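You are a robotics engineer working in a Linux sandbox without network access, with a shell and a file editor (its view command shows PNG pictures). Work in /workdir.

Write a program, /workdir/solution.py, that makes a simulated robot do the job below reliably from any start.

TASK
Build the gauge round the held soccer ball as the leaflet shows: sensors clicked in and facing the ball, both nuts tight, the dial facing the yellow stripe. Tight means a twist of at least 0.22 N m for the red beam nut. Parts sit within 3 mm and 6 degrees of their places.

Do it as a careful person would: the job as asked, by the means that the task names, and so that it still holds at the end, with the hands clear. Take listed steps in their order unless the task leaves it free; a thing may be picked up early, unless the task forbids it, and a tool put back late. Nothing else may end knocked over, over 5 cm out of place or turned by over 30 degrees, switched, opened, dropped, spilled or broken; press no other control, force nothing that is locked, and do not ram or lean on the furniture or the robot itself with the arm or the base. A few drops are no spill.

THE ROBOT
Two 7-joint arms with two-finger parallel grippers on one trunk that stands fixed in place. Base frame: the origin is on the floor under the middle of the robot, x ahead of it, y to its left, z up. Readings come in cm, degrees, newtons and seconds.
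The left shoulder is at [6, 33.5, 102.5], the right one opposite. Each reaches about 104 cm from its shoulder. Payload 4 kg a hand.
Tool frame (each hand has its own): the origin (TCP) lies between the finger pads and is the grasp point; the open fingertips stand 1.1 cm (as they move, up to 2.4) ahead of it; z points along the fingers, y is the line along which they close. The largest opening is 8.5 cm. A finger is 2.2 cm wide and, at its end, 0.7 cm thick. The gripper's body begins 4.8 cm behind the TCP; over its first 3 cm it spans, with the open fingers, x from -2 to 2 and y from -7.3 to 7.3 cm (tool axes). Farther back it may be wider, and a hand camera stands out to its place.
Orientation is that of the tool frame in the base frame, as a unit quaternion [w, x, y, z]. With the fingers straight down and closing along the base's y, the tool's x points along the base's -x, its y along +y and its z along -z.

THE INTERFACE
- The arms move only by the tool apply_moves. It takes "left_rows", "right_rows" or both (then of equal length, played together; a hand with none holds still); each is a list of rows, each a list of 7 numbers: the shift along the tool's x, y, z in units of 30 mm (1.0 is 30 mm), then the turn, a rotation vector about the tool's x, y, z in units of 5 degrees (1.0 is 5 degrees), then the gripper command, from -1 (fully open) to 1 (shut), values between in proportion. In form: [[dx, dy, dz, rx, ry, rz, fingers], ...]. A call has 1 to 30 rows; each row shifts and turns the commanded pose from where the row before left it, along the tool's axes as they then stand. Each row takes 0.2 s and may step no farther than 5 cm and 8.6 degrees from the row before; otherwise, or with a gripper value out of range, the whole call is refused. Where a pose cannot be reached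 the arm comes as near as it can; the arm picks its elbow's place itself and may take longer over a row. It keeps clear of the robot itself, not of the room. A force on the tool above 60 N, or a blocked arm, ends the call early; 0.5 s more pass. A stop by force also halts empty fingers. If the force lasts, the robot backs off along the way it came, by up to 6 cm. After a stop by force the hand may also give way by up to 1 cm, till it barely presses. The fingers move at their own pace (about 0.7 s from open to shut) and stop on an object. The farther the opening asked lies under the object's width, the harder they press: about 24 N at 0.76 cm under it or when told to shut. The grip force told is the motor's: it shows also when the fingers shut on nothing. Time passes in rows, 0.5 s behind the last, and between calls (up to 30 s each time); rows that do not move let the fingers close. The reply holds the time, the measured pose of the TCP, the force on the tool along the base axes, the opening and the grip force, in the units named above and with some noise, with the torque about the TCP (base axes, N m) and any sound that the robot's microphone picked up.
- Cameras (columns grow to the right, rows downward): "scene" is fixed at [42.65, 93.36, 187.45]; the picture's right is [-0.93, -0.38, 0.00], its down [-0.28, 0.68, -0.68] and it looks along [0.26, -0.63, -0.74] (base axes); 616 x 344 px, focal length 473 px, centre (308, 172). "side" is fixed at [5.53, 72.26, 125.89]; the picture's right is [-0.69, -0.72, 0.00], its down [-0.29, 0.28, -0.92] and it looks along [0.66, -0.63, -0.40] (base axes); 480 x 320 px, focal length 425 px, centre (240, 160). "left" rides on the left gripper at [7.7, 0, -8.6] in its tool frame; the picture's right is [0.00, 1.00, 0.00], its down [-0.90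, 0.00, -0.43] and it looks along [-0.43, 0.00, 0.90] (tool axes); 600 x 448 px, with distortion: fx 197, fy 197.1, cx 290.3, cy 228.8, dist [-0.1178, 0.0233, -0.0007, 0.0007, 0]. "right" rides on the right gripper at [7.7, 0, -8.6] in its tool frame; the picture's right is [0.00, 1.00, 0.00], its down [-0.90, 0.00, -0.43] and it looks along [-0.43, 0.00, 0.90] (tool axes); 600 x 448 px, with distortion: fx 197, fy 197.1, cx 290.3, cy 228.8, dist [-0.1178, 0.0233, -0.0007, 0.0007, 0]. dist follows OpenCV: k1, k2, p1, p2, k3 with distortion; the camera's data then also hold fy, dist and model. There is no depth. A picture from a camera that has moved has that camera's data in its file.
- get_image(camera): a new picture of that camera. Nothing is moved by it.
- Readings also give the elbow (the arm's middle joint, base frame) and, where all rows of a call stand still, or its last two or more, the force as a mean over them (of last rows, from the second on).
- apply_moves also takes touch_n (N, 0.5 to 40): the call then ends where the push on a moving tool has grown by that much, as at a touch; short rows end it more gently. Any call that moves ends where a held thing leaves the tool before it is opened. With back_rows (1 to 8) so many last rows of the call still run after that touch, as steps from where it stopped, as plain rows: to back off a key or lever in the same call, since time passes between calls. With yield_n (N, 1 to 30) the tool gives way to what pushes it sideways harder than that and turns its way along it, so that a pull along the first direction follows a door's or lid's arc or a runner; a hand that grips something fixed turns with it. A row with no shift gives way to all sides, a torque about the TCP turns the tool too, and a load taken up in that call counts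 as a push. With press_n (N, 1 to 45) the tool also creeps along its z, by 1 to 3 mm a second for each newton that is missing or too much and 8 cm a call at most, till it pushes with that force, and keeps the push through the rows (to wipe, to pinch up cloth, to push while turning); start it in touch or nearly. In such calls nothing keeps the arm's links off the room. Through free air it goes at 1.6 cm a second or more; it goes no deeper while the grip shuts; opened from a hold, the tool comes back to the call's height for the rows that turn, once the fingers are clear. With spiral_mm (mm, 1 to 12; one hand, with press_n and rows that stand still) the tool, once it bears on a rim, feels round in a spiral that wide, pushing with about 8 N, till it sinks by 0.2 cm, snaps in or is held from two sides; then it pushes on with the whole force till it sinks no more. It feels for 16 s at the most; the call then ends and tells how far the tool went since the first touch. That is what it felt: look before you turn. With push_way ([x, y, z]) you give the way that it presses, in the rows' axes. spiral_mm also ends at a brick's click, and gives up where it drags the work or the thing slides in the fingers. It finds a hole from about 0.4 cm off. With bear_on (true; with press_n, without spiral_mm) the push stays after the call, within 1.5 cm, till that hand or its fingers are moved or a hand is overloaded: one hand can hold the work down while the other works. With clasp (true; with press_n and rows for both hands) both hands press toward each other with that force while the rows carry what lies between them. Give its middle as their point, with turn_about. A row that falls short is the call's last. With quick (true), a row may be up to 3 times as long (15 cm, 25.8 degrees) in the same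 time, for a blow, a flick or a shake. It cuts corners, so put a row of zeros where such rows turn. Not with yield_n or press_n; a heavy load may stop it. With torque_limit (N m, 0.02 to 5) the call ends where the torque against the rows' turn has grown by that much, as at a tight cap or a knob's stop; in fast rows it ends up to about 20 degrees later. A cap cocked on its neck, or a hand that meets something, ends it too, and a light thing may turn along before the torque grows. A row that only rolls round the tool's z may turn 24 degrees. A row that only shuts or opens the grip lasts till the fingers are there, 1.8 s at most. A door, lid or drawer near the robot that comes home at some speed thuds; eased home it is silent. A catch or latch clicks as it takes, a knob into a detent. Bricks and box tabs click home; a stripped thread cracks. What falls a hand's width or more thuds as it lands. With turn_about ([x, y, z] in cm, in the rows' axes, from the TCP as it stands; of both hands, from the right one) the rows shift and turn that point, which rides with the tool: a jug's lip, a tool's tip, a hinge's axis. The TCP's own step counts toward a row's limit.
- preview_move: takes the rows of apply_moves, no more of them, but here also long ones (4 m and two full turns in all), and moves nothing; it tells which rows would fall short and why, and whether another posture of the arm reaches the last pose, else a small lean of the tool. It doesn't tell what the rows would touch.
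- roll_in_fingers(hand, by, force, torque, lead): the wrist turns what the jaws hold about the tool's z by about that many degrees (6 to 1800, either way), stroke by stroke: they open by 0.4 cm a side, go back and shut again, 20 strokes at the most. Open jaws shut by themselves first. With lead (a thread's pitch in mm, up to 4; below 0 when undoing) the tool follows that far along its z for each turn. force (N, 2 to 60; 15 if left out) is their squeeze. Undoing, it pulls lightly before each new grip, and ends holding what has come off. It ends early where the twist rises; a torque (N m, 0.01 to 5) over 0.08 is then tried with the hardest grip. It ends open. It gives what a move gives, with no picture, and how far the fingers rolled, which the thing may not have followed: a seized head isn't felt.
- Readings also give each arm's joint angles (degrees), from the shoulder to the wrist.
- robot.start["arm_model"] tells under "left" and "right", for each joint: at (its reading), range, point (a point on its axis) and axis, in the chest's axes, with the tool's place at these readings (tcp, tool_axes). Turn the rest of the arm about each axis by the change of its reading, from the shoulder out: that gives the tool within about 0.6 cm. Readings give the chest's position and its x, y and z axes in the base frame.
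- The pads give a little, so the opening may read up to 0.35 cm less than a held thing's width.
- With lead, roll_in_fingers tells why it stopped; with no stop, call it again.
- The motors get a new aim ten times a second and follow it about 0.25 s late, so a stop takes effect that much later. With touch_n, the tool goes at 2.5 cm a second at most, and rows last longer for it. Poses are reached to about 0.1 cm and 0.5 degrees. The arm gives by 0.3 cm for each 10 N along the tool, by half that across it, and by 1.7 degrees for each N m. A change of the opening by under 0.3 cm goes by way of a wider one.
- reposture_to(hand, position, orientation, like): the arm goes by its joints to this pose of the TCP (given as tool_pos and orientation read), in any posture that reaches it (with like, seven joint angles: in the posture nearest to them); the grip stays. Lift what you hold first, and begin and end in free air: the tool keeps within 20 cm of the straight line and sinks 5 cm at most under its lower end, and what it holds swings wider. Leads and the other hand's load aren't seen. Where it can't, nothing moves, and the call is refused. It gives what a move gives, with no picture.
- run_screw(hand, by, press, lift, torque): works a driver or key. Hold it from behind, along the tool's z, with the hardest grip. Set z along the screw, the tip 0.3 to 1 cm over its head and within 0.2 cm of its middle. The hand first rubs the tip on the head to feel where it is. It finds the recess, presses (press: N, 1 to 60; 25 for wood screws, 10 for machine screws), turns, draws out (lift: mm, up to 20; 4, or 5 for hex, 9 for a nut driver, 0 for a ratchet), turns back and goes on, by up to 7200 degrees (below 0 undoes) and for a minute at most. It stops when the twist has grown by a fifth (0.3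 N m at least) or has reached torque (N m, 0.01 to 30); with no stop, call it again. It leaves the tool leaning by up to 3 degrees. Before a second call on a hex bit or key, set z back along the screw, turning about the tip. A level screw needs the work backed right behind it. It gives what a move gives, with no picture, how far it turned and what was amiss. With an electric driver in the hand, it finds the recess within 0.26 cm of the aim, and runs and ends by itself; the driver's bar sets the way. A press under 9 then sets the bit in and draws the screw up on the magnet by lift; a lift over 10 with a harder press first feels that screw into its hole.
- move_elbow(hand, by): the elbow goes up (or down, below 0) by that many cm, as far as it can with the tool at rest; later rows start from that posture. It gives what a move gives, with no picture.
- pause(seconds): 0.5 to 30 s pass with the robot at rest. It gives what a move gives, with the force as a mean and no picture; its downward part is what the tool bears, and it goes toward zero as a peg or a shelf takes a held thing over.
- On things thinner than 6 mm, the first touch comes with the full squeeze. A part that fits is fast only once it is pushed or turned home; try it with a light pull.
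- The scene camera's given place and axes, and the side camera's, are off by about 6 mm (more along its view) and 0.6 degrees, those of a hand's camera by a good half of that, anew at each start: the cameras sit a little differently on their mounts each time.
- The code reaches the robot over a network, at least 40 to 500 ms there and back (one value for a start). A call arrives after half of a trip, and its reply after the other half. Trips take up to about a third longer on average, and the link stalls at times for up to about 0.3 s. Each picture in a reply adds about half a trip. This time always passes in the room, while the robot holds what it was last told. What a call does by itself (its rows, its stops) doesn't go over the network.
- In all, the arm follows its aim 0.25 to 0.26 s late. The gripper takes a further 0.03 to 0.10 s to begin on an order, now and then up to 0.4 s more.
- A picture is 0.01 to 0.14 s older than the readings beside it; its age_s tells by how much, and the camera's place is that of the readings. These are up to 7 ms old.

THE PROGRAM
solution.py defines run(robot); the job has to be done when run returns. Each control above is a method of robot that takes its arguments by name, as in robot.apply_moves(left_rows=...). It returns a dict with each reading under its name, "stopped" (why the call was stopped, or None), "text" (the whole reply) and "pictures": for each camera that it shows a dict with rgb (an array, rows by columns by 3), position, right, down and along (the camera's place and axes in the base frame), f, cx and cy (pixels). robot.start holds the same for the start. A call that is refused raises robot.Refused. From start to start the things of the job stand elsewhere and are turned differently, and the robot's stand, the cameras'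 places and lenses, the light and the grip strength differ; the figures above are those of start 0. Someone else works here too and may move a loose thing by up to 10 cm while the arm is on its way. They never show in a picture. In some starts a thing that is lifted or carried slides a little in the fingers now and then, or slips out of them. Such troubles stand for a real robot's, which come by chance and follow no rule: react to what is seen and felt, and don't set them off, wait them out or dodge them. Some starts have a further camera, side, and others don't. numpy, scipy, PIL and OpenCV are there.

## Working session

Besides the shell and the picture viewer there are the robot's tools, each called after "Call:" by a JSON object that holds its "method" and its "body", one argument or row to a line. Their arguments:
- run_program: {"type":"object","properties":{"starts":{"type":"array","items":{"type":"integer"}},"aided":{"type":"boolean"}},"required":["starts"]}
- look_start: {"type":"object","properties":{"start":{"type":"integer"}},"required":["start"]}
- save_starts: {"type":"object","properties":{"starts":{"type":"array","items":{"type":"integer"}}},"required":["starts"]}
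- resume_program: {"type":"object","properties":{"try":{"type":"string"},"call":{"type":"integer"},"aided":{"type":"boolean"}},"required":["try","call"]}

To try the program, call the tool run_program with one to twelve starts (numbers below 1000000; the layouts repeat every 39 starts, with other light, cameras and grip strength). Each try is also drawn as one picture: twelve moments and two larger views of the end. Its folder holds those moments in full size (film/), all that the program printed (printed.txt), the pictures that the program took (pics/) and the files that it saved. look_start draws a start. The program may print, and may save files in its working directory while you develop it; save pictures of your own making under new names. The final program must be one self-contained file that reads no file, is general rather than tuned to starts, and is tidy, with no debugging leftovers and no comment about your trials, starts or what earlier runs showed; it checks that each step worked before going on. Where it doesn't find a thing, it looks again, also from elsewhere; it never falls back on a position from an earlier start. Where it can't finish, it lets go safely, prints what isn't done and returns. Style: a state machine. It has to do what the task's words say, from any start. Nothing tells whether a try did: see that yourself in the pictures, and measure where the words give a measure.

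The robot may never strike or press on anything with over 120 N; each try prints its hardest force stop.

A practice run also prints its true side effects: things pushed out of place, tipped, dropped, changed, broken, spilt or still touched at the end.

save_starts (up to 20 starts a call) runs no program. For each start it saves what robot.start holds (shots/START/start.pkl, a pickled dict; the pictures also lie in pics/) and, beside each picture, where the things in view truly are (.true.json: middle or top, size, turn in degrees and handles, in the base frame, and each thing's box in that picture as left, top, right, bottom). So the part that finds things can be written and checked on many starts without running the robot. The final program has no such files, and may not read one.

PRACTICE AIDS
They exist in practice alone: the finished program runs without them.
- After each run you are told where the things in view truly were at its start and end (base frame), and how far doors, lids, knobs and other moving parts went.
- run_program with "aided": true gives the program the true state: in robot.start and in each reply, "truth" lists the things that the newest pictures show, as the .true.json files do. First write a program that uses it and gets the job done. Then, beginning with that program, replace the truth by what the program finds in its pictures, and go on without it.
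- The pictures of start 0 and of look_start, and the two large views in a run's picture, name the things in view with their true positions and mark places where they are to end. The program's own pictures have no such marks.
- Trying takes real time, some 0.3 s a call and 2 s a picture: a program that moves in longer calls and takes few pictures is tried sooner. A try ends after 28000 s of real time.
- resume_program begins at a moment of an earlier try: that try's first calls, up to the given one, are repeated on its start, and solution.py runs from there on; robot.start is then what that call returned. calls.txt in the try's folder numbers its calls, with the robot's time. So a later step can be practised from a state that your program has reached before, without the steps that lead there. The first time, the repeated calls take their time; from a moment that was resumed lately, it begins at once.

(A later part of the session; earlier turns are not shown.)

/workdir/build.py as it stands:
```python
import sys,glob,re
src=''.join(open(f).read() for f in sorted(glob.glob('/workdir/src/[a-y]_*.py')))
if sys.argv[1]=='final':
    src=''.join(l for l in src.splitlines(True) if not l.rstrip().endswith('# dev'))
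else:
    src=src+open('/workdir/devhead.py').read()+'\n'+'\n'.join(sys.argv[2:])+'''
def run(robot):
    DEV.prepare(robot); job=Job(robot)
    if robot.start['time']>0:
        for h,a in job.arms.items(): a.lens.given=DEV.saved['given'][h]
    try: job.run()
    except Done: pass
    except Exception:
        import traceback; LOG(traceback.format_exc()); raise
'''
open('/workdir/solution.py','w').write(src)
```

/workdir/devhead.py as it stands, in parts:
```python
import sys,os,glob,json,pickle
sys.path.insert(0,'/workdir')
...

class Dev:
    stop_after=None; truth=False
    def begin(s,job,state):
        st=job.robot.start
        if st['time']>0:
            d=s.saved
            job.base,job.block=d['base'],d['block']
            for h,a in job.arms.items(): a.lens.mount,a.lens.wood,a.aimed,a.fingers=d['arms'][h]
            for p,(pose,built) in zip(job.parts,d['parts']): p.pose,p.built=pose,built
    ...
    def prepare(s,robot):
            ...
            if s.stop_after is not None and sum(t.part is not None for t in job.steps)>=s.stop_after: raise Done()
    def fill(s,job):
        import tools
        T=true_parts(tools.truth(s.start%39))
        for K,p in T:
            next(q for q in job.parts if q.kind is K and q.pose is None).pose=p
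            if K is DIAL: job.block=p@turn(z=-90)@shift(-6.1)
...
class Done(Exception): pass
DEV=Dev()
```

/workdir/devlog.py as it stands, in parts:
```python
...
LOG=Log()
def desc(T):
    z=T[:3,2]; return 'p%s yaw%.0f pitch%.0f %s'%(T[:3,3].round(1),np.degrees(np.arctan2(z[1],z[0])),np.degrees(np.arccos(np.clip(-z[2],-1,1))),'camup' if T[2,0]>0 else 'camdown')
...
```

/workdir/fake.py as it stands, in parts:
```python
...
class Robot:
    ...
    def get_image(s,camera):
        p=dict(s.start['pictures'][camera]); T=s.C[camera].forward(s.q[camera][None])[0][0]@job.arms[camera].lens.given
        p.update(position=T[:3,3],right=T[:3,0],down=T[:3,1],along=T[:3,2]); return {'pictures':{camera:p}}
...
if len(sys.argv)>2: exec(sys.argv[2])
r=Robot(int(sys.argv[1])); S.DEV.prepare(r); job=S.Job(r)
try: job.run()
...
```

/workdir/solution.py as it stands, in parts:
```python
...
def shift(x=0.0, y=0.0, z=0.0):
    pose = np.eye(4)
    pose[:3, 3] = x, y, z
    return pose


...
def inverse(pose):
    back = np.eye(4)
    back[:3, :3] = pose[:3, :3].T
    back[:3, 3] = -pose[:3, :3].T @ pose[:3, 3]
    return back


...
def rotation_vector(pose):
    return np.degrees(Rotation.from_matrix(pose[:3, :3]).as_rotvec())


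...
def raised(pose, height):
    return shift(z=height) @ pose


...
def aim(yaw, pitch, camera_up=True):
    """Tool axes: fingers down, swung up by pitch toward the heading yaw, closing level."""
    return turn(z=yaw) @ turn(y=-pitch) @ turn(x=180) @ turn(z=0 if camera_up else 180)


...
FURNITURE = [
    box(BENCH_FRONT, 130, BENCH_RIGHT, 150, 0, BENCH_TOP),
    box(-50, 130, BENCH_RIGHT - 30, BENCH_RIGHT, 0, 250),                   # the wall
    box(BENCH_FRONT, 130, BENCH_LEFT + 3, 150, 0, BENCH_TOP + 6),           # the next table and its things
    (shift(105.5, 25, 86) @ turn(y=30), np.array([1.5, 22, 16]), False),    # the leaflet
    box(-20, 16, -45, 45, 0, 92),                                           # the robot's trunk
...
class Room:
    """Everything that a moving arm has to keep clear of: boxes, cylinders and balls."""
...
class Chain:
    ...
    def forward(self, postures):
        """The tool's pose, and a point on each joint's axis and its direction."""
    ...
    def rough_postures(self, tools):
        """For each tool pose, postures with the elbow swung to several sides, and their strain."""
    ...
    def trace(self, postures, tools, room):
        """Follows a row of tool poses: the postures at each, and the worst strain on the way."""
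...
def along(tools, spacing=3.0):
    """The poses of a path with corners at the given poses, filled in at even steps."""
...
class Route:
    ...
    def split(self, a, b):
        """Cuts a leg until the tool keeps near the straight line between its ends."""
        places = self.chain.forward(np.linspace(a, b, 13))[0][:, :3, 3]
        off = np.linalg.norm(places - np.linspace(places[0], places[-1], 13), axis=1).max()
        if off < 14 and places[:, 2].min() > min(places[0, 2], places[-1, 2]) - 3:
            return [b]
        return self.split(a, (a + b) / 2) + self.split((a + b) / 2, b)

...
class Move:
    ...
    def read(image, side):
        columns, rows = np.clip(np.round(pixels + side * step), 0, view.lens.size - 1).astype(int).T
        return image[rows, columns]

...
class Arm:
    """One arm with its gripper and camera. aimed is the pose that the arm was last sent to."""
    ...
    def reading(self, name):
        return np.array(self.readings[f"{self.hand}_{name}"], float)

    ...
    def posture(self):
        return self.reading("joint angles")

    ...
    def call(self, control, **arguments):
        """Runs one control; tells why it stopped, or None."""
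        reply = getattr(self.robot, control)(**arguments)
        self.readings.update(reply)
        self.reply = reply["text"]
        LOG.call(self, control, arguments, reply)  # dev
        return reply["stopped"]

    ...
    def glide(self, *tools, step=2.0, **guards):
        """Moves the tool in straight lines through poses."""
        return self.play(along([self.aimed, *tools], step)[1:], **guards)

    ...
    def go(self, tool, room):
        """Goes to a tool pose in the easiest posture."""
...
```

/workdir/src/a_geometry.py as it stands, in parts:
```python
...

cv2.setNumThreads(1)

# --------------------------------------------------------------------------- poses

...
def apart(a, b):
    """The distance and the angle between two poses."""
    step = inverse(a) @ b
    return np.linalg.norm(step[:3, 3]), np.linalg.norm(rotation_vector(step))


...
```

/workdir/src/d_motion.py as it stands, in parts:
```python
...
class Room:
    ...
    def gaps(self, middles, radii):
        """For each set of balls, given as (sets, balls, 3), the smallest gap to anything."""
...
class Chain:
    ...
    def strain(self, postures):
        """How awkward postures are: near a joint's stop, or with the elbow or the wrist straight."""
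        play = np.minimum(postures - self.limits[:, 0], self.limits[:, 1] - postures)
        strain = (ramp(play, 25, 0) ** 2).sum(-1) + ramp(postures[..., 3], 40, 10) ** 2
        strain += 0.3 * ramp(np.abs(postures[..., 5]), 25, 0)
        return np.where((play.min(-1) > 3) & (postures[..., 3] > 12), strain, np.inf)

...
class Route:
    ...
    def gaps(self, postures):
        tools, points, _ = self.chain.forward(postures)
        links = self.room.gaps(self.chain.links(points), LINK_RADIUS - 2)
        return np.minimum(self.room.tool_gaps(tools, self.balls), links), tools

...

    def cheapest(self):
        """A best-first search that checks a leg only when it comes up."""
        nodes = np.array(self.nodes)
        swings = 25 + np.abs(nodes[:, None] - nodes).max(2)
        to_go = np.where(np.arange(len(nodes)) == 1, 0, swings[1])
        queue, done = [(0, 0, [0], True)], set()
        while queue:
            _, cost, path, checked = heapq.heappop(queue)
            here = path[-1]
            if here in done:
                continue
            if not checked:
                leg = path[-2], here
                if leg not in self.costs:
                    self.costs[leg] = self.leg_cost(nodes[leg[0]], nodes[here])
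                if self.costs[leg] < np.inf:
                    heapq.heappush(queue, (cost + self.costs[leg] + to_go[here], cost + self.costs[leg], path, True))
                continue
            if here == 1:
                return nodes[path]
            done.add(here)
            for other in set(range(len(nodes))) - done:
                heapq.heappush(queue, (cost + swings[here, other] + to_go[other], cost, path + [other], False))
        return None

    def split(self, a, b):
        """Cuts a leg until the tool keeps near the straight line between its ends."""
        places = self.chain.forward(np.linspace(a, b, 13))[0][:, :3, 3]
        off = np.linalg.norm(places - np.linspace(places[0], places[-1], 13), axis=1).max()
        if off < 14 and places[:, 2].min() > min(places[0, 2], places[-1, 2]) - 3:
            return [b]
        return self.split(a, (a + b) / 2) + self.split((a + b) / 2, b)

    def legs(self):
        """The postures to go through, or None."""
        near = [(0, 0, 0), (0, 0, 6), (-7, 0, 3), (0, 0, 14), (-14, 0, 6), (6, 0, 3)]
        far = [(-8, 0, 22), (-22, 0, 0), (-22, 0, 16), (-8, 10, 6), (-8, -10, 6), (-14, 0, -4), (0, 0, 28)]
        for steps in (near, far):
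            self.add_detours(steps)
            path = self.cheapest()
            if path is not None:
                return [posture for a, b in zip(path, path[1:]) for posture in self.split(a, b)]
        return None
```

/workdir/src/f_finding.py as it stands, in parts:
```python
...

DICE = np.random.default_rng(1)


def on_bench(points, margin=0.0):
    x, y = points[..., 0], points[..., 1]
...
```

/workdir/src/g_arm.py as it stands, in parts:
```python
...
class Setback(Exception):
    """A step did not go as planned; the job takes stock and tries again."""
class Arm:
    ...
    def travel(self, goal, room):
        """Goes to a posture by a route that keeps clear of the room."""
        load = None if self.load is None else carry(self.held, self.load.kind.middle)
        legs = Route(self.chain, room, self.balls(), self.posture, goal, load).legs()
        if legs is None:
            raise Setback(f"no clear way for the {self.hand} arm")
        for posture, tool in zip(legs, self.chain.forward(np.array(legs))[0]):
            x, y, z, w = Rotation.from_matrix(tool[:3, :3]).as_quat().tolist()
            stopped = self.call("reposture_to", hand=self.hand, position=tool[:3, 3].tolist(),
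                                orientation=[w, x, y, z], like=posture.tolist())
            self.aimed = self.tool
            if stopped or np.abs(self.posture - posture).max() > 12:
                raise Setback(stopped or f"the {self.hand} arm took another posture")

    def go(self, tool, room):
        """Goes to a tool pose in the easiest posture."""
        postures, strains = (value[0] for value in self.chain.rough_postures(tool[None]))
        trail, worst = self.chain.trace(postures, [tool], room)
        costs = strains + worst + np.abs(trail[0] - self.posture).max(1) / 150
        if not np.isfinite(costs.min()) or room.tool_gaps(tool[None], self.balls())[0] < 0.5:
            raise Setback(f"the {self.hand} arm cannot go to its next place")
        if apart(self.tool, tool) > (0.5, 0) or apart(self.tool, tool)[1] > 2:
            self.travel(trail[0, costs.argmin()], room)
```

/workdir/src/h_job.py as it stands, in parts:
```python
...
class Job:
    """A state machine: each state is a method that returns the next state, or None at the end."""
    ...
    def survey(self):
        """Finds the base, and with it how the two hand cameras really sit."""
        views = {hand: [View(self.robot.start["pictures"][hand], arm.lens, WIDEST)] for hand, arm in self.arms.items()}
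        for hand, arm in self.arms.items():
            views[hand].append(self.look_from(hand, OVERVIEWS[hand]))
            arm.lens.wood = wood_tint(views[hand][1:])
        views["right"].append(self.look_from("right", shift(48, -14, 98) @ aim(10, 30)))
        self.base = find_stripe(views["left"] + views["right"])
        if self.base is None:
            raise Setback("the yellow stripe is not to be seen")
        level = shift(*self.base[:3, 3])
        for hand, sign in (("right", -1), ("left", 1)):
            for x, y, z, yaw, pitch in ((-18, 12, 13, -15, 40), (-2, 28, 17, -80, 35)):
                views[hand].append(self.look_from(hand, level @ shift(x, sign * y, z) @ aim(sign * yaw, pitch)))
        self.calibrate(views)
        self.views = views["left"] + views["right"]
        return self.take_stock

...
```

```bash
cd /workdir; cat runs/008_start0/log.txt; tail -n 22 runs/008_start2/log.txt
```

```text
== /survey cpu 1
  #1 t8.5 l repos  p[ 54.99  24.98 104.97] F[1.2, 0.2, 0.4] T[-0.03, 0.02, 0.01] w8.54/0.1  
  #2 picture left
  #3 t16.0 r repos  p[ 55.02 -45.04 104.97] F[0.0, -0.5, -1.1] T[0.01, 0.0, -0.02] w8.52/0.1  
  #4 picture right
  #5 t21.6 r repos  p[ 47.98 -13.98  98.  ] F[-0.7, 0.4, -0.8] T[-0.01, -0.02, -0.02] w8.52/0.0  
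  #6 picture right
  #7 t26.7 r repos  p[ 54.05 -21.87  88.18] F[0.7, 0.3, -0.5] T[-0.03, 0.0, -0.01] w8.52/0.1  
  #8 picture right
  #9 t29.5 r repos  p[ 53.53 -17.19 100.44] F[0.2, 0.4, 1.1] T[-0.03, 0.03, -0.01] w8.52/0.1  
  #10 t32.4 r repos  p[ 69.82 -17.95 102.93] F[-0.4, 1.4, -0.2] T[-0.01, -0.03, -0.06] w8.52/0.1  
  #11 t35.3 r repos  p[ 70.09 -37.84  92.21] F[-0.7, 0.4, -0.3] T[0.01, 0.0, -0.05] w8.52/0.1  
  #12 picture right
  #13 t41.2 l repos  p[54.04  2.1  88.15] F[0.4, -0.3, 0.2] T[0.01, -0.02, -0.01] w8.54/0.0  
  #14 picture left
  #15 t45.1 l repos  p[61.45 -0.39 94.98] F[0.4, -0.3, 0.7] T[-0.01, -0.05, 0.0] w8.54/0.1  
  #16 t48.8 l repos  p[70.09 18.15 92.2 ] F[0.6, -0.1, -0.3] T[0.04, -0.05, 0.0] w8.54/0.1  
  #17 picture left
calib [-0.2   0.06  0.01  0.    0.   -0.1   0.05  0.25 -0.13  0.06  0.05 -0.17 -0.21 -0.01  0.2  -0.23  0.14 -0.09] [0.01 0.01 0.04 0.02 0.02 0.04 0.05 0.06 0.05 0.09 0.07 0.04 0.05 0.04 0.06 0.07 0.06 0.05] 0.88 [71.86 -9.8  75.21][0. 0. 0.]
== /take_stock cpu 5
== /next_step cpu 5
SAVED 17 48.80
== right post/plan cpu 5
plan True left 2.76 p[71.7 16.9 76.9] yaw-19 pitch0 camup 4.80 -> p[ 70.5 -27.3  89.2] yaw0 pitch90 camup 4.80
== right post/approach cpu 10
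  #18 t61.5 r repos  p[ 41.98 -45.02 108.01] F[-0.1, 0.5, -0.5] T[0.03, -0.02, -0.04] w8.52/0.1  
  #19 t63.0 l apply1  p[70.09 18.12 92.22] F[-0.04, -0.07, -0.25] T[-0.01, -0.01, 0.0] w4.84/0.0  
  #20 t70.0 l repos  p[71.7  16.91 84.87] F[0.0, 0.0, -0.2] T[-0.02, -0.02, 0.0] w4.84/0.0  
  #21 picture left
  match approach [-0.09 -0.08 -0.  ][-0.   0.   0.1] sup 0.60 n 109 sc 0.75 [0.041 0.016 0.02  0.1   0.099 0.076]
== right post/pick cpu 11
  #22 t72.2 l apply1  p[71.63 16.89 84.89] F[-0.8, 0.0, -0.2] T[0.01, -0.02, -0.02] w4.84/0.1  
  #23 t76.3 l apply4 {'touch_n': 6} p[71.77 16.9  76.82] F[0.0, 0.4, -0.3] T[-0.02, 0.03, -0.01] w4.84/0.1  
  #24 picture left
  match between [-0.02  0.12 -0.  ][-0.   0.  -0.2] sup 0.49 n 41 sc 0.69 [0.693 0.098 0.02  0.1   0.1   0.103]
  #25 t78.7 l apply1  p[71.73 16.94 76.85] F[0.12, 0.1, -0.05] T[0.02, -0.21, 0.04] w2.99/24.0  
  #26 t80.5 l apply5  p[71.67 16.91 81.83] F[0.5, -0.3, -3.4] T[-0.01, 0.0, 0.01] w2.99/23.6  
== right post/bring cpu 11
  #27 t84.6 l repos  p[71.58 16.84 95.86] F[0.1, -0.3, -2.7] T[-0.01, 0.02, 0.01] w2.99/23.9  
  #28 t86.4 l repos  p[ 75.7   -8.2  113.96] F[0.3, -0.3, -1.5] T[0.02, 0.11, -0.03] w2.99/24.2  
  #29 t91.5 l repos  p[ 77.5  -37.84 113.3 ] F[-0.5, 0.3, -1.8] T[0.04, 0.02, 0.01] w2.99/23.9  
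SETBACK it found no way there; nothing moved
== right post/recover cpu 13
calib [-0.13 -0.05  0.01 -0.    0.   -0.16 -0.16  0.07 -0.33 -0.23  0.13 -0.12 -0.11  0.25  0.33  0.11  0.23 -0.14] [0.01 0.01 0.04 0.02 0.02 0.03 0.05 0.06 0.06 0.1  0.08 0.04 0.05 0.04 0.06 0.06 0.07 0.04] 0.88 [71.75 -9.79 75.21][-0.  0.  0.]
== /take_stock cpu 5
== /next_step cpu 5
SAVED 17 46.10
== right post/plan cpu 5
plan True left 2.77 p[72.6 16.9 76.9] yaw-37 pitch0 camup 4.80 -> p[ 70.4 -27.3  89.2] yaw0 pitch90 camup 4.80
== right post/approach cpu 10
  #18 t58.1 r repos  p[ 42.02 -45.   107.97] F[0.4, -0.6, 0.5] T[-0.01, 0.01, 0.0] w8.54/0.0  
  #19 t59.4 l apply1  p[69.87 18.26 92.2 ] F[-0.15, -0.37, -0.33] T[-0.02, -0.01, 0.0] w4.86/0.0  
  #20 t65.4 l repos  p[72.56 16.98 84.85] F[0.8, 0.4, 0.1] T[0.02, -0.01, 0.01] w4.86/0.1  
  #21 picture left
  match approach [-0.28 -0.28 -0.03][-0.1 -0.   0.8] sup 0.65 n 118 sc 0.76 [0.024 0.016 0.02  0.1   0.098 0.072]
== right post/pick cpu 10
  #22 t67.0 l apply1  p[72.43 16.78 85.04] F[0.2, 0.6, 0.9] T[-0.04, -0.02, -0.02] w4.86/0.0  
  #23 t70.9 l apply5 {'touch_n': 6} p[72.41 16.8  76.9 ] F[-0.8, -0.1, 0.9] T[0.0, 0.0, -0.01] w4.86/0.0  
  #24 picture left
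  match between [-1.29  0.41 -0.06][ 0.1 -0.1 -0.3] sup 0.55 n 48 sc 0.66 [0.69  0.118 0.019 0.1   0.098 0.133]
  #25 t72.8 l apply1  p[72.44 16.8  76.91] F[0.24, 0.17, 0.61] T[0.15, 0.26, -0.01] w3.01/41.1  
  #26 t74.7 l apply6  p[72.42 16.79 81.86] F[0.6, 0.3, -3.3] T[0.0, 0.02, -0.01] w3.01/40.6  
== right post/bring cpu 11
SETBACK no clear way for the left arm
== right post/recover cpu 13
```

View /workdir/runs/008_start0/film.png

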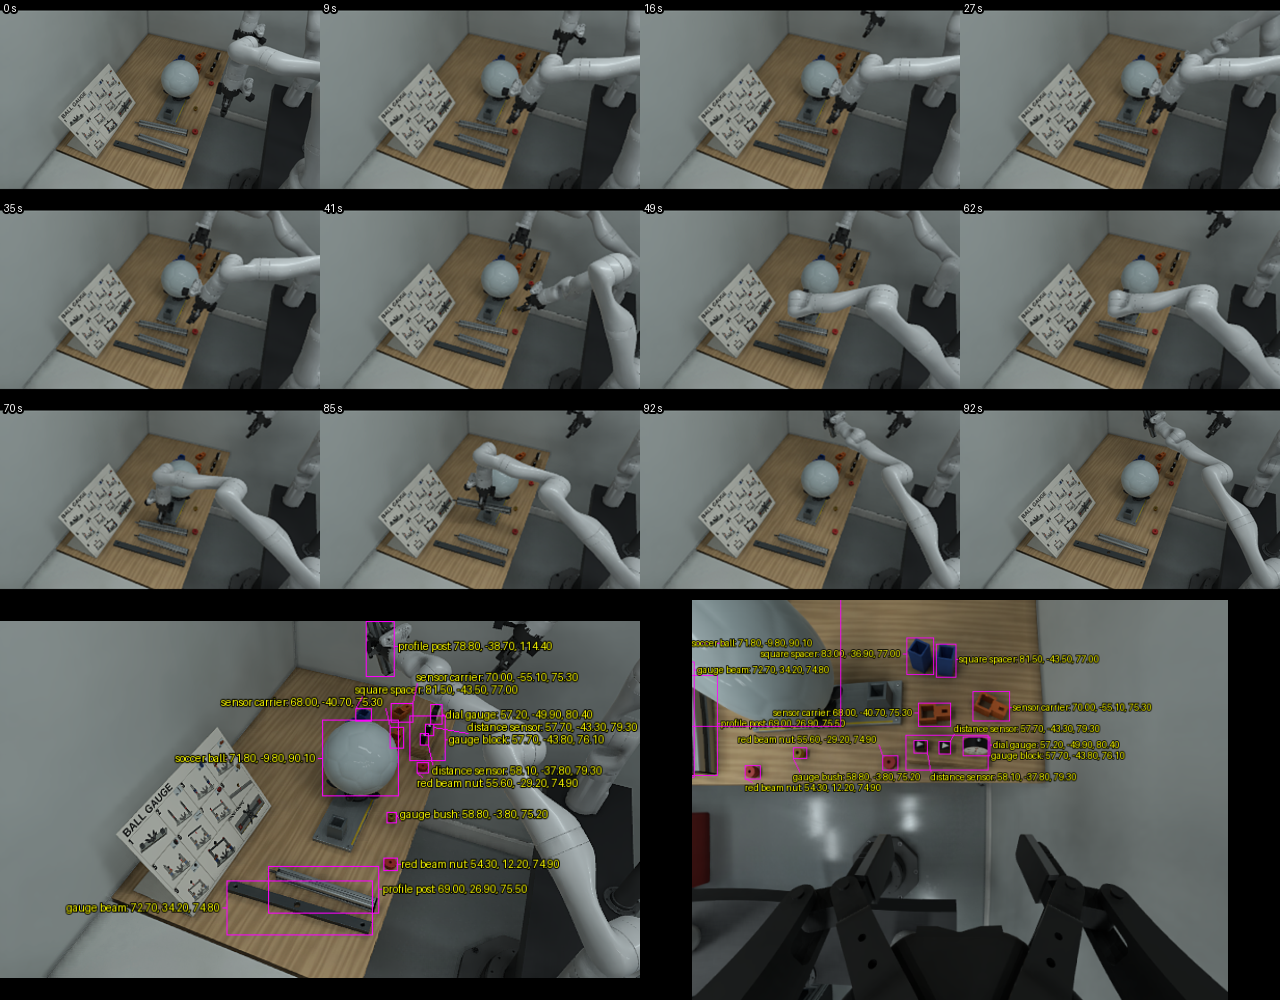

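```bash
cd /workdir; tail -n 5 runs/008_start0/calls.txt | cut -c1-400; tail -n 3 runs/008_start1/calls.txt | cut -c1-400; ls runs/008_start0
```

```text
25 78.7 s apply_moves
26 80.5 s apply_moves
27 84.6 s reposture_to
28 86.4 s reposture_to
29 91.5 s reposture_to
25 77.7 s apply_moves
26 81.9 s reposture_to
27 85.4 s reposture_to
calls.txt
film
film.png
log.txt
m0021.pkl
m0024.pkl
p0002.pkl
p0002.png
p0004.pkl
p0004.png
p0006.pkl
p0006.png
p0008.pkl
p0008.png
p0012.pkl
p0012.png
p0014.pkl
p0014.png
p0017.pkl
p0017.png
p0021.pkl
p0021.png
p0024.pkl
p0024.png
pics
printed.txt
solution.py
state_48.8.pkl
```

```bash
cd /workdir; python3 - <<'E'
s=open('devhead.py').read()
a=s.index('class Dev:'); b=s.index('    def fill(s,job):')
s=s[:a]+'''class Pk(pickle.Pickler):
    def persistent_id(s,o):
        if o is DEV.robot: return 'robot'
        if isinstance(o,Kind): return 'g:'+o.name.upper()
        if isinstance(o,type) and globals().get(o.__name__) is o and o.__module__==Job.__module__: return 'g:'+o.__name__
class Upk(pickle.Unpickler):
    def persistent_load(s,i): return DEV.robot if i=='robot' else globals()[i[2:]]
class Dev:
    stop_after=None; script=None; at=None; then=None; robot=None; resumed=None
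    def begin(s,job,state):
        if s.resumed: state=getattr(job,s.then or s.resumed)
        if s.script: s.script(job); return getattr(job,s.then) if s.then else None
        return state
    def make(s,robot):
        st=robot.start; s.robot=robot
        s.start=int(re.findall(r'start(\\d+)',os.getcwd())[-1])
        if st['time']==0: return Job(robot)
        best=None
        for f in glob.glob('/workdir/runs/*_start%d*/st_*.pkl'%s.start):
            n,t,k,name=os.path.basename(f)[3:-4].split('-')
            if float(t)<=st['time']+.01 and (s.at is None or name==s.at):
                key=(float(t),f.split('/')[-2],-int(k))
                if best is None or key>best[0]: best=(key,f,name,int(n))
        job=Upk(open(best[1],'rb')).load(); s.resumed=best[2]; LOG.n=best[3]; LOG.t=st['time']
        job.arms['left'].readings.update(st); LOG('RESUMED',best[1],st['time'])
        if best[0][0]<st['time']-.05:
            for a in job.arms.values(): a.aimed=a.tool
        return job
    k=0
    def enter(s,job,state):
        LOG.tag='%s/%s'%(job.step.name if job.step else '',state.__name__); LOG('==',LOG.tag,'n',LOG.n,'cpu %.0f'%time.process_time())
        s.k+=1
        if '/runs/' in os.getcwd():
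            r=job.arms['left'].readings; r.pop('pictures',None)
            Pk(open('st_%d-%.1f-%d-%s.pkl'%(LOG.n,LOG.t,s.k,state.__name__),'wb')).dump(job)
        if state.__name__=='next_step':
            if s.stop_after is not None and sum(t.part is not None for t in job.steps)>=s.stop_after: raise Done()
'''+s[b:]
s=s.replace("import sys,os,glob,json,pickle","import sys,os,glob,json,pickle,re")
open('devhead.py','w').write(s)
open('build.py','w').write('''import sys,glob,re,os
src=''.join(open(f).read() for f in sorted(glob.glob('/workdir/src/[a-y]_*.py')))
if sys.argv[1]=='final':
    src=''.join(l for l in src.splitlines(True) if not l.rstrip().endswith('# dev'))
else:
    extra=[open(a).read() if a.endswith('.py') else a for a in sys.argv[2:]]
    src=src+open('/workdir/devhead.py').read()+'\\n'+'\\n'.join(extra)+\'\'\'
def run(robot):
    job=DEV.make(robot)
    try: job.run()
    except Done: pass
    except Exception:
        import traceback; LOG(traceback.format_exc()); raise
\'\'\'
open('/workdir/solution.py','w').write(src)
''')
s=open('fake.py').read().replace("S.DEV.prepare(r); job=S.Job(r)","job=S.DEV.make(r)")
open('fake.py','w').write(s)
s=open('src/h_job.py').read().replace('''        self.views = views["left"] + views["right"]\n''','')
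open('src/h_job.py','w').write(s)
E
cat > ex1.py <<'E'
def script(job):
    pass
def run0(robot):
    st=pickle.load(open('/workdir/shots/0/start.pkl','rb')); r=dict(robot.start)
    LOG([k for k in robot.start])
    robot.start['arm_model']=robot.start.get('arm_model',st['arm_model']); robot.start['pictures']=st['pictures']
    for k in ('chest position','chest axes'): robot.start.setdefault(k,st[k])
    a=Arm(robot,'left',r); b=Arm(robot,'right',r)
    goal=shift(70.5,-27.3,95.7)@aim(0,90)
    LOG(a.posture,desc(a.tool))
    ps,ss=(v[0] for v in a.chain.rough_postures(goal[None]))
    for p,s_ in zip(ps,ss):
        if np.isfinite(s_): LOG(p,s_,a.chain.forward(p[None])[1][0][[3,5]].ravel())
    step=inverse(a.tool)@goal
    LOG(robot.preview_move(left_rows=[[*(step[:3,3]/3),*(rotation_vector(step)/5),1]])['text'][:600])
    room=Room(FURNITURE,[])
    trail,worst=a.chain.trace(ps,[goal],room)
    def tryall():
      for i in np.argsort(ss)[:5]:
        x,y,z,w=Rotation.from_matrix(goal[:3,:3]).as_quat().tolist()
        try:
            LOG(trail[0][i]); a.call('reposture_to',hand='left',position=goal[:3,3].tolist(),orientation=[w,x,y,z],like=trail[0][i].tolist()); LOG('ok',a.posture); return True
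        except robot.Refused as e: LOG('refused',e)
    if not tryall():
        b.go(shift(35,-55,115)@aim(0,10),room)
        tryall()
E
python3 build.py dev ex1.py; echo "run=run0" >> solution.py
```

```text
(no output)
```

Call:
{"method": "resume_program", "body": {
  "try": "008_start0",
  "call": 29
}}

```text
start 0: the program ran to its end; ended at 98 s after 12 calls; force stops 0; side effects: frame post0 is still touched; picture: runs/009_start0/film.png
truly, at the start (base frame, cm): profile post middle [73.0, 17.1, 75.5], turned -82.0 degrees; square spacer middle [83.0, -36.9, 77.0], turned -119.0 degrees; sensor carrier middle [68.0, -40.7, 75.3], turned -87.0 degrees; profile post middle [69.0, 26.9, 75.5], turned -89.0 degrees; square spacer middle [81.5, -43.5, 77.0], turned -100.0 degrees; sensor carrier middle [70.0, -55.1, 75.3], turned -115.0 degrees; gauge beam middle [72.7, 34.2, 74.8], turned 4.0 degrees; gauge bush middle [58.8, -3.8, 75.2], turned -112.0 degrees; dial gauge middle [57.2, -49.9, 80.4], turned -94.0 degrees; distance sensor middle [58.1, -37.8, 79.3], turned -94.0 degrees; red beam nut middle [54.3, 12.2, 74.9], turned -88.0 degrees; distance sensor middle [57.7, -43.3, 79.3], turned -94.0 degrees; red beam nut middle [55.6, -29.2, 74.9], turned -75.0 degrees; soccer ball middle [71.8, -9.8, 90.1], turned 150.0 degrees
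truly, at the end (base frame, cm): profile post middle [78.8, -38.8, 114.4], turned -135.0 degrees; square spacer middle [83.0, -36.9, 77.0], turned -119.0 degrees; sensor carrier middle [68.0, -40.7, 75.3], turned -87.0 degrees; profile post middle [69.0, 26.9, 75.5], turned -89.0 degrees; square spacer middle [81.5, -43.5, 77.0], turned -100.0 degrees; sensor carrier middle [70.0, -55.1, 75.3], turned -115.0 degrees; gauge beam middle [72.7, 34.2, 74.8], turned 4.0 degrees; gauge bush middle [58.8, -3.8, 75.2], turned -112.0 degrees; dial gauge middle [57.2, -49.9, 80.4], turned -94.0 degrees; distance sensor middle [58.1, -37.8, 79.3], turned -94.0 degrees; red beam nut middle [54.3, 12.2, 74.9], turned -88.0 degrees; distance sensor middle [57.7, -43.3, 79.3], turned -94.0 degrees; red beam nut middle [55.6, -29.2, 74.9], turned -75.0 degrees; soccer ball middle [71.8, -9.8, 90.1], turned 150.0 degrees; gauge block middle [57.7, -43.8, 76.1], turned -94.0 degrees
```

```bash
cd /workdir; cat runs/009_start0/log.txt; python3 -c "
import pickle;s=pickle.load(open('shots/0/start.pkl','rb'));print(s['arm_model']['left']['range'])"
```

```text
['stopped', 'text', 'time', 'left_tool_pos', 'left_orientation', 'left_wrist_force', 'left_wrist_torque', 'left_gripper_width', 'left_grasp_force', 'left_joint angles', 'left_elbow', 'right_tool_pos', 'right_orientation', 'right_wrist_force', 'right_wrist_torque', 'right_gripper_width', 'right_grasp_force', 'right_joint angles', 'right_elbow', 'chest position', 'chest axes', 'pictures', 'arm_model']
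[ 43.6  66.8   0.7  25.9 -41.    6.5  22. ] p[ 77.5 -37.9 113.4] yaw-48 pitch82 camup
[  60.9    79.      0.     39.13  104.7    64.6  -121.46] 0.00 [ 26.54  -2.82 110.51  39.46 -27.34  95.67]
[  65.21   79.56   15.18   39.13   91.26   58.93 -122.36] 0.04 [ 23.85  -4.35 109.94  39.53 -27.37  95.35]
[  56.58   79.56  -15.18   39.13  117.7    69.94 -119.21] 0.04 [ 29.22  -1.19 110.27  39.47 -27.27  96.  ]
[  69.22   81.22   30.23   39.13   77.     53.23 -121.66] 0.14 [ 21.34  -5.69 108.59  39.65 -27.36  95.04]
[  52.58   81.22  -30.23   39.13  130.55   74.69 -115.84] 0.14 [ 31.72   0.41 109.22  39.55 -27.17  96.31]
[  72.64   83.83   45.06   39.13   61.46   47.87 -119.03] 0.31 [ 19.17  -6.74 106.56  39.84 -27.3   94.78]
[  49.16   83.83  -45.06   39.13  143.42   78.6  -111.54] 0.31 [ 33.85   1.87 107.45  39.7  -27.04  96.57]
[  75.54   87.72   61.57   39.13   41.75   42.78 -113.36] 0.59 [ 17.33  -7.5  103.6   40.11 -27.2   94.55]
[  46.26   87.72  -61.57   39.13  158.16   81.76 -105.79] 0.69 [ 35.66   3.25 104.71  39.93 -26.87  96.79]
[  77.28   92.54   78.83   39.13   18.26   39.34 -104.3 ] 0.98 [ 16.26  -7.73  99.99  40.44 -27.04  94.42]
[ 60.9   79.     0.    39.13 -75.3  -64.6   58.54] 0.00 [ 26.54  -2.82 110.51  39.47 -27.36  95.71]
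[ 65.21  79.56  15.18  39.13 -88.74 -58.93  57.64] 0.04 [ 23.85  -4.35 109.94  39.53 -27.39  95.38]
[ 56.58  79.56 -15.18  39.13 -62.3  -69.94  60.79] 0.04 [ 29.22  -1.19 110.27  39.47 -27.29  96.04]
[  69.22   81.22   30.23   39.13 -103.    -53.23   58.34] 0.14 [ 21.34  -5.69 108.59  39.66 -27.38  95.08]
[ 52.58  81.22 -30.23  39.13 -49.45 -74.69  64.16] 0.14 [ 31.72   0.41 109.22  39.55 -27.19  96.34]
[  72.64   83.83   45.06   39.13 -118.54  -47.87   60.97] 0.31 [ 19.17  -6.74 106.56  39.84 -27.32  94.81]
[ 49.16  83.83 -45.06  39.13 -36.58 -78.6   68.46] 0.31 [ 33.85   1.87 107.45  39.7  -27.06  96.61]
[  75.54   87.72   61.57   39.13 -138.25  -42.78   66.64] 0.59 [ 17.33  -7.5  103.6   40.11 -27.21  94.59]
[ 46.26  87.72 -61.57  39.13 -21.84 -81.76  74.21] 0.59 [ 35.66   3.25 104.71  39.93 -26.88  96.83]
[  77.28   92.54   78.83   39.13 -161.74  -39.34   75.7 ] 1.20 [ 16.26  -7.73  99.99  40.44 -27.05  94.46]
[ 44.52  92.54 -78.83  39.13  -6.06 -83.42  80.93] 0.98 [ 36.7    4.27 101.24  40.24 -26.68  96.96]
every row is in reach
[  60.83   78.98    0.01   39.08  104.71   64.52 -121.42]
refused it found no way there; nothing moved
[ 60.82  78.99   0.03  39.22 -75.24 -64.53  58.43]
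refused it found no way there; nothing moved
[  56.6    79.97  -15.14   38.67  117.73   69.84 -119.22]
refused it found no way there; nothing moved
[  65.21   79.11   15.19   39.5    91.3    58.83 -122.3 ]
refused it found no way there; nothing moved
[ 65.22  79.12  15.23  39.64 -88.65 -58.82  57.53]
refused it found no way there; nothing moved
  #1 t96.1 r repos  p[ 35.05 -55.05 115.02] F[-0.8, 0.1, 0.2] T[0.02, -0.04, 0.03] w8.52/0.0  
[  60.83   78.98    0.01   39.08  104.71   64.52 -121.42]
refused it found no way there; nothing moved
[ 60.82  78.99   0.03  39.22 -75.24 -64.53  58.43]
refused it found no way there; nothing moved
[  56.6    79.97  -15.14   38.67  117.73   69.84 -119.22]
refused it found no way there; nothing moved
[  65.21   79.11   15.19   39.5    91.3    58.83 -122.3 ]
refused it found no way there; nothing moved
[ 65.22  79.12  15.23  39.64 -88.65 -58.82  57.53]
refused it found no way there; nothing moved
[[-175.0, 175.0], [-126.0, 126.0], [-175.0, 175.0], [2.0, 145.0], [-175.0, 175.0], [-117.0, 117.0], [-175.0, 175.0]]
```

```bash
cd /workdir; cat > ex1.py <<'E'
def run0(robot):
    st=pickle.load(open('/workdir/shots/0/start.pkl','rb')); r=dict(robot.start)
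    robot.start['pictures']=st['pictures']
    a=Arm(robot,'left',r); b=Arm(robot,'right',r); a.fingers=1
    room=Room(FURNITURE,[])
    def rp(q,name):
        goal=a.chain.forward(np.array(q)[None])[0][0]
        x,y,z,w=Rotation.from_matrix(goal[:3,:3]).as_quat().tolist()
        try:
            a.call('reposture_to',hand='left',position=goal[:3,3].tolist(),orientation=[w,x,y,z],like=list(q)); LOG(name,'ok',np.array(q),a.posture,a.reading('elbow')); a.aimed=a.tool; return True
        except robot.Refused as e: LOG(name,'refused',np.array(q),desc(goal))
    q0=a.posture; q1=np.array([60.82,78.99,0.03,39.22,-75.24,-64.53,58.43])
    for s in (.2,.4,.6,.7,.8,.9,1): rp(q0+(q1-q0)*s,s)
    goal=shift(70.5,-27.3,95.7)@aim(0,90)
    LOG(a.chain.trace(a.posture[None],along([a.tool,goal]),room)[0][-1])
    a.glide(goal); LOG(a.posture,a.reading('elbow'))
    rp(a.posture,'null')
    a.glide(raised(goal,5)); LOG(a.posture,a.reading('elbow'))
    import cv2
    for c in ('scene','side'):
        cv2.imwrite(c+'.png',robot.get_image(camera=c)['pictures'][c]['rgb'][...,::-1])
E
python3 build.py dev ex1.py; echo "run=run0" >> solution.py
```

```text
(no output)
```

Call:
{"method": "resume_program", "body": {
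  "try": "008_start0",
  "call": 29
}}

```text
start 0: the program ran to its end; ended at 108 s after 12 calls; force stops 0; side effects: frame post0 is still touched; picture: runs/010_start0/film.png
truly, at the start (base frame, cm): profile post middle [73.0, 17.1, 75.5], turned -82.0 degrees; square spacer middle [83.0, -36.9, 77.0], turned -119.0 degrees; sensor carrier middle [68.0, -40.7, 75.3], turned -87.0 degrees; profile post middle [69.0, 26.9, 75.5], turned -89.0 degrees; square spacer middle [81.5, -43.5, 77.0], turned -100.0 degrees; sensor carrier middle [70.0, -55.1, 75.3], turned -115.0 degrees; gauge beam middle [72.7, 34.2, 74.8], turned 4.0 degrees; gauge bush middle [58.8, -3.8, 75.2], turned -112.0 degrees; dial gauge middle [57.2, -49.9, 80.4], turned -94.0 degrees; distance sensor middle [58.1, -37.8, 79.3], turned -94.0 degrees; red beam nut middle [54.3, 12.2, 74.9], turned -88.0 degrees; distance sensor middle [57.7, -43.3, 79.3], turned -94.0 degrees; red beam nut middle [55.6, -29.2, 74.9], turned -75.0 degrees; soccer ball middle [71.8, -9.8, 90.1], turned 150.0 degrees
truly, at the end (base frame, cm): profile post middle [71.9, -27.3, 101.7], turned -90.0 degrees; square spacer middle [83.0, -36.9, 77.0], turned -119.0 degrees; sensor carrier middle [68.0, -40.7, 75.3], turned -87.0 degrees; profile post middle [69.0, 26.9, 75.5], turned -89.0 degrees; square spacer middle [81.5, -43.5, 77.0], turned -100.0 degrees; sensor carrier middle [70.0, -55.1, 75.3], turned -115.0 degrees; gauge beam middle [72.7, 34.2, 74.8], turned 4.0 degrees; gauge bush middle [58.8, -3.8, 75.2], turned -112.0 degrees; dial gauge middle [57.2, -49.9, 80.4], turned -94.0 degrees; distance sensor middle [58.1, -37.8, 79.3], turned -94.0 degrees; red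 beam nut middle [54.3, 12.2, 74.9], turned -88.0 degrees; distance sensor middle [57.7, -43.3, 79.3], turned -94.0 degrees; red beam nut middle [55.6, -29.2, 74.9], turned -75.0 degrees; soccer ball middle [71.8, -9.8, 90.1], turned 150.0 degrees; gauge block middle [57.7, -43.8, 76.1], turned -94.0 degrees
```

```bash
cd /workdir; cat runs/010_start0/log.txt
```

```text
  #1 t92.8 l repos  p[ 77.44 -39.01 110.57] F[0.5, 0.1, -2.3] T[0.02, 0.0, -0.06] w3.02/23.9  
0.20 ok [ 47.04  69.24   0.57  28.56 -47.85  -7.71  29.29] [ 47.4  69.9   1.9  28.5 -49.   -7.4  29.4] [ 33.16   4.15 116.73]
  #2 t94.5 l repos  p[ 77.04 -38.32 105.64] F[-0.8, -0.3, -1.8] T[0.0, -0.01, 0.01] w3.02/23.7  
0.40 ok [ 50.49  71.68   0.43  31.23 -54.7  -21.91  36.57] [ 50.6  73.6   0.6  31.2 -54.7 -22.1  36.3] [ 32.11   1.9  114.2 ]
  #3 t96.3 l repos  p[ 75.94 -35.84 102.88] F[0.4, -0.6, -1.8] T[0.02, 0.04, 0.0] w3.02/24.0  
0.60 ok [ 53.93  74.11   0.3   33.89 -61.54 -36.12  43.86] [ 54.2  75.1   1.5  34.5 -61.6 -35.7  42.8] [ 30.28   0.15 113.54]
  #4 t98.5 l repos  p[ 75.06 -34.15 102.53] F[-0.2, 0.4, -2.4] T[0.05, 0.05, 0.0] w3.02/23.9  
0.70 ok [ 55.65  75.33   0.23  35.22 -64.97 -43.22  47.5 ] [ 55.9  75.3   1.2  35.5 -65.6 -42.8  47.1] [ 29.47  -0.52 113.26]
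  #5 t100.6 l repos  p[ 73.96 -32.09 100.35] F[1.1, -0.9, -1.9] T[0.0, 0.01, -0.02] w3.02/23.8  
0.80 ok [ 57.38  76.55   0.16  36.56 -68.39 -50.32  51.14] [ 57.5  76.4   0.9  36.8 -68.9 -49.9  50.9] [ 28.64  -1.31 112.19]
  #6 t102.0 l repos  p[ 72.35 -29.82  97.99] F[-0.3, -0.1, -2.7] T[-0.03, 0.08, -0.03] w3.02/23.9  
0.90 ok [ 59.1   77.77   0.1   37.89 -71.82 -57.43  54.79] [ 59.3  77.6   0.8  38.4 -71.9 -57.2  54.1] [ 27.52  -2.02 111.61]
  #7 t103.4 l repos  p[ 70.51 -27.3   95.72] F[-0.3, 0.4, -2.1] T[-0.04, 0.03, 0.04] w3.02/23.6  
1 ok [ 60.82  78.99   0.03  39.22 -75.24 -64.53  58.43] [ 60.9  79.1   0.2  38.9 -75.6 -64.6  58.8] [ 26.67  -2.97 110.6 ]
[[ 60.88  78.98   0.25  39.22 -75.43 -64.45  58.41]]
  #8 t104.5 l apply1  p[ 70.55 -27.29  95.78] F[0.4, -0.7, -2.4] T[0.02, 0.07, 0.02] w3.02/23.6  
[ 60.8  78.8   0.4  39.7 -75.2 -64.3  57.9] [ 26.49  -2.81 110.89]
  #9 t105.5 l repos  p[ 70.61 -27.19  95.76] F[-0.2, -0.7, -2.6] T[0.0, 0.03, 0.0] w3.02/24.0  
null ok [ 60.8  78.8   0.4  39.7 -75.2 -64.3  57.9] [ 60.8  78.6   0.4  40.1 -75.1 -64.2  57.7] [ 26.52  -2.48 110.71]
  #10 t107.1 l apply3  p[ 70.53 -27.28 100.47] F[0.0, 0.5, -2.9] T[-0.03, 0.04, -0.03] w3.02/23.5  
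[ 60.6  74.3  -0.6  41.1 -75.9 -63.9  61.3] [ 26.37  -2.01 114.05]
```

```bash
cd /workdir; python3 - <<'E'
s=open('src/d_motion.py').read()
a=s.index('    def split(self, a, b):')
s=s[:a]+'''    def split(self, a, b):
        """Cuts a leg into pieces short enough for the arm to take them straight."""
        places = self.chain.forward(np.linspace(a, b, 7))[0][:, :3, 3]
        length = np.linalg.norm(np.diff(places, axis=0), axis=1).sum()
        return list(np.linspace(a, b, 2 + int(max(np.abs(b - a).max() / 50, length / 25)))[1:])

    def legs(self):
        """The postures to go through, or None."""
        near = [(0, 0, 0), (0, 0, 6), (-7, 0, 3), (0, 0, 14), (-14, 0, 6), (6, 0, 3)]
        far = [(-8, 0, 22), (-22, 0, 0), (-22, 0, 16), (-8, 10, 6), (-8, -10, 6), (-14, 0, -4), (0, 0, 28)]
        for widen, amount in ((self.add_detours, near), (self.add_detours, far), (self.add_chances, 40), (self.add_chances, 80)):
            widen(amount)
            path = self.cheapest()
            if path is not None:
                return [posture for a, b in zip(path, path[1:]) for posture in self.split(a, b)]
        return None
'''
s=s.replace('''    def cheapest(self):''','''    def add_chances(self, count):
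        nodes = np.array(self.nodes)
        pairs = nodes[DICE.integers(len(nodes), size=(2, 6 * count))]
        postures = pairs[0] + DICE.random((6 * count, 1)) * (pairs[1] - pairs[0]) + DICE.normal(0, 12, pairs[0].shape)
        self.nodes += list(postures[np.isfinite(self.chain.strain(postures)) & (self.gaps(postures)[0] > 2)][:count])

    def cheapest(self):''')
open('src/d_motion.py','w').write(s)
s=open('src/f_finding.py').read().replace('DICE = np.random.default_rng(1)\n\n\n','\n')
open('src/f_finding.py','w').write(s)
s=open('src/a_geometry.py').read().replace('cv2.setNumThreads(1)\n','cv2.setNumThreads(1)\nDICE = np.random.default_rng(1)\n')
open('src/a_geometry.py','w').write(s)
s=open('src/g_arm.py').read()
a=s.index('        for posture, tool in zip(legs'); b=s.index('    def go(self')
s=s[:a]+'''        for posture in legs:
            self.swing(posture)

    def swing(self, posture, cuts=3):
        """Goes straight in the joints to a posture; in shorter pieces if the arm refuses."""
        tool = self.chain.forward(posture[None])[0][0]
        x, y, z, w = Rotation.from_matrix(tool[:3, :3]).as_quat().tolist()
        try:
            stopped = self.call("reposture_to", hand=self.hand, position=tool[:3, 3].tolist(),
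                                orientation=[w, x, y, z], like=posture.tolist())
        except self.robot.Refused:
            LOG("  refused", posture)  # dev
            if not cuts:
                raise
            self.swing((self.posture + posture) / 2, cuts - 1)
            self.swing(posture, cuts - 1)
            return
        self.aimed = self.tool
        if stopped or np.abs(self.posture - posture).max() > 20:
            raise Setback(stopped or f"the {self.hand} arm took another posture")

'''+s[b:]
s=s.replace("if apart(self.tool, tool) > (0.5, 0) or apart(self.tool, tool)[1] > 2:","distance, angle = apart(self.tool, tool)\n        if distance > 0.5 or angle > 2:")
open('src/g_arm.py','w').write(s)
E
python3 build.py dev "DEV.stop_after=2"; for s in 2 3; do timeout 200 python3 fake.py $s 2>&1 | grep -E "^plan|SETBACK|robot time|SHORT|Error|error|bring|repos" | tail -n 32 | cut -c1-70 & done; wait
```

```text
  #16 t46.3 l repos  p[61.41 -0.29 94.99] F[0, 0, 0] T[0, 0, 0] w8.54/
  #17 t48.7 l repos  p[68.42  5.59 94.99] F[0, 0, 0] T[0, 0, 0] w8.54/
  #18 t51.0 l repos  p[69.83 18.19 92.2 ] F[0, 0, 0] T[0, 0, 0] w8.54/
plan True left 2.77 p[72.6 16.9 76.9] yaw-37 pitch0 camup 4.80 -> p[ 7
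  #19 t53.9 r repos  p[ 64.056 -37.424  99.1  ] F[0, 0, 0] T[0, 0, 0] 
  #20 t56.9 r repos  p[ 54.    -40.871 110.78 ] F[0, 0, 0] T[0, 0, 0] 
  #21 t59.8 r repos  p[ 42. -45. 108.] F[0, 0, 0] T[0, 0, 0] w8.54/0  
  #23 t63.6 l repos  p[69.942 17.218 88.829] F[0, 0, 0] T[0, 0, 0] w4.
  #24 t66.3 l repos  p[70.898 16.976 86.282] F[0, 0, 0] T[0, 0, 0] w4.
  #25 t69.0 l repos  p[72.62  16.926 84.901] F[0, 0, 0] T[0, 0, 0] w4.
== right post/bring n 29 cpu 7
  #30 t76.3 l repos  p[78.417 26.102 92.455] F[0, 0, 0] T[0, 0, 0] w3.
  #31 t77.9 l repos  p[ 80.984  37.225 104.279] F[0, 0, 0] T[0, 0, 0] 
  #32 t79.9 l repos  p[ 89.877  13.486 104.699] F[0, 0, 0] T[0, 0, 0] 
  #33 t82.0 l repos  p[ 90.902  -7.574 106.427] F[0, 0, 0] T[0, 0, 0] 
  #34 t84.1 l repos  p[ 86.753 -22.914 106.431] F[0, 0, 0] T[0, 0, 0] 
  #35 t86.1 l repos  p[ 79.277 -32.191 102.382] F[0, 0, 0] T[0, 0, 0] 
  #36 t89.0 l repos  p[ 70.429 -27.31   95.7  ] F[0, 0, 0] T[0, 0, 0] 
plan True left 2.71 p[66.3 26.3 76.9] yaw-32 pitch0 camup 4.80 -> p[70
  #42 t99.0 l repos  p[ 64.256 -28.197  98.041] F[0, 0, 0] T[0, 0, 0] 
  #43 t101.5 l repos  p[ 58.195 -20.577 103.461] F[0, 0, 0] T[0, 0, 0]
  #44 t104.1 l repos  p[ 63.886 -18.573 106.146] F[0, 0, 0] T[0, 0, 0]
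  #45 t106.6 l repos  p[ 69.851  -0.657 105.552] F[0, 0, 0] T[0, 0, 0]
  #46 t108.1 l repos  p[70.106 12.839 94.108] F[0, 0, 0] T[0, 0, 0] w4
  #47 t109.7 l repos  p[66.313 26.288 84.901] F[0, 0, 0] T[0, 0, 0] w4
== left post/bring n 51 cpu 14
  #52 t117.9 l repos  p[52.313 26.288 87.901] F[0, 0, 0] T[0, 0, 0] w3
  #53 t120.8 l repos  p[63.937 14.325 87.52 ] F[0, 0, 0] T[0, 0, 0] w3
  #54 t123.6 l repos  p[71.176  8.358 94.748] F[0, 0, 0] T[0, 0, 0] w3
  #55 t126.5 l repos  p[ 70.429   7.69  107.7  ] F[0, 0, 0] T[0, 0, 0]
  #56 t128.4 l repos  p[70.429  7.69  93.7  ] F[0, 0, 0] T[0, 0, 0] w3
robot time 134.83476512549117 cpu 15.044339794
  #16 t46.2 l repos  p[61.41 -0.3  94.99] F[0, 0, 0] T[0, 0, 0] w8.54/
  #17 t48.6 l repos  p[68.42  5.59 94.99] F[0, 0, 0] T[0, 0, 0] w8.54/
  #18 t50.9 l repos  p[69.83 18.19 92.2 ] F[0, 0, 0] T[0, 0, 0] w8.54/
plan True left 2.78 p[73.3 19.  76.9] yaw-23 pitch0 camup 4.80 -> p[ 7
  #19 t53.8 r repos  p[ 64.049 -37.418  99.104] F[0, 0, 0] T[0, 0, 0] 
  #20 t56.8 r repos  p[ 53.991 -40.86  110.774] F[0, 0, 0] T[0, 0, 0] 
  #21 t59.7 r repos  p[ 42. -45. 108.] F[0, 0, 0] T[0, 0, 0] w8.54/0  
  #23 t63.7 l repos  p[70.196 17.879 88.841] F[0, 0, 0] T[0, 0, 0] w4.
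  #24 t66.6 l repos  p[71.386 18.324 86.291] F[0, 0, 0] T[0, 0, 0] w4.
  #25 t69.5 l repos  p[73.303 19.009 84.901] F[0, 0, 0] T[0, 0, 0] w4.
== right post/bring n 29 cpu 7
  #30 t76.8 l repos  p[78.825 28.35  92.485] F[0, 0, 0] T[0, 0, 0] w3.
  #31 t78.4 l repos  p[ 81.058  39.535 104.343] F[0, 0, 0] T[0, 0, 0] 
  #32 t80.4 l repos  p[ 90.511  15.512 104.731] F[0, 0, 0] T[0, 0, 0] 
  #33 t82.5 l repos  p[ 91.768  -6.048 106.45 ] F[0, 0, 0] T[0, 0, 0] 
  #34 t84.6 l repos  p[ 87.552 -21.926 106.445] F[0, 0, 0] T[0, 0, 0] 
  #35 t86.7 l repos  p[ 79.803 -31.693 102.373] F[0, 0, 0] T[0, 0, 0] 
  #36 t89.5 l repos  p[ 70.429 -27.31   95.7  ] F[0, 0, 0] T[0, 0, 0] 
plan True left 2.74 p[69.8 24.9 76.9] yaw-27 pitch0 camup 4.80 -> p[70
  #42 t99.6 l repos  p[ 66.932 -40.481  95.825] F[0, 0, 0] T[0, 0, 0] 
  #43 t102.7 l repos  p[ 73.727 -41.59  112.645] F[0, 0, 0] T[0, 0, 0]
  #44 t105.7 l repos  p[ 80.625 -23.05  115.375] F[0, 0, 0] T[0, 0, 0]
  #45 t107.4 l repos  p[ 84.11   -4.406 101.792] F[0, 0, 0] T[0, 0, 0]
  #46 t109.1 l repos  p[79.404 11.972 91.147] F[0, 0, 0] T[0, 0, 0] w4
  #47 t110.7 l repos  p[69.8   24.9   84.901] F[0, 0, 0] T[0, 0, 0] w4
== left post/bring n 51 cpu 15
  #52 t119.2 l repos  p[55.8   24.9   87.901] F[0, 0, 0] T[0, 0, 0] w3
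  #53 t122.1 l repos  p[66.015 12.445 87.333] F[0, 0, 0] T[0, 0, 0] w3
  #54 t125.0 l repos  p[72.082  6.913 94.563] F[0, 0, 0] T[0, 0, 0] w3
  #55 t127.9 l repos  p[ 70.429   7.69  107.7  ] F[0, 0, 0] T[0, 0, 0]
  #56 t129.9 l repos  p[70.429  7.69  93.7  ] F[0, 0, 0] T[0, 0, 0] w3
robot time 136.07838961218943 cpu 15.39182459
```

```bash
cd /workdir; python3 build.py dev "DEV.stop_after=6"
```

```text
(no output)
```

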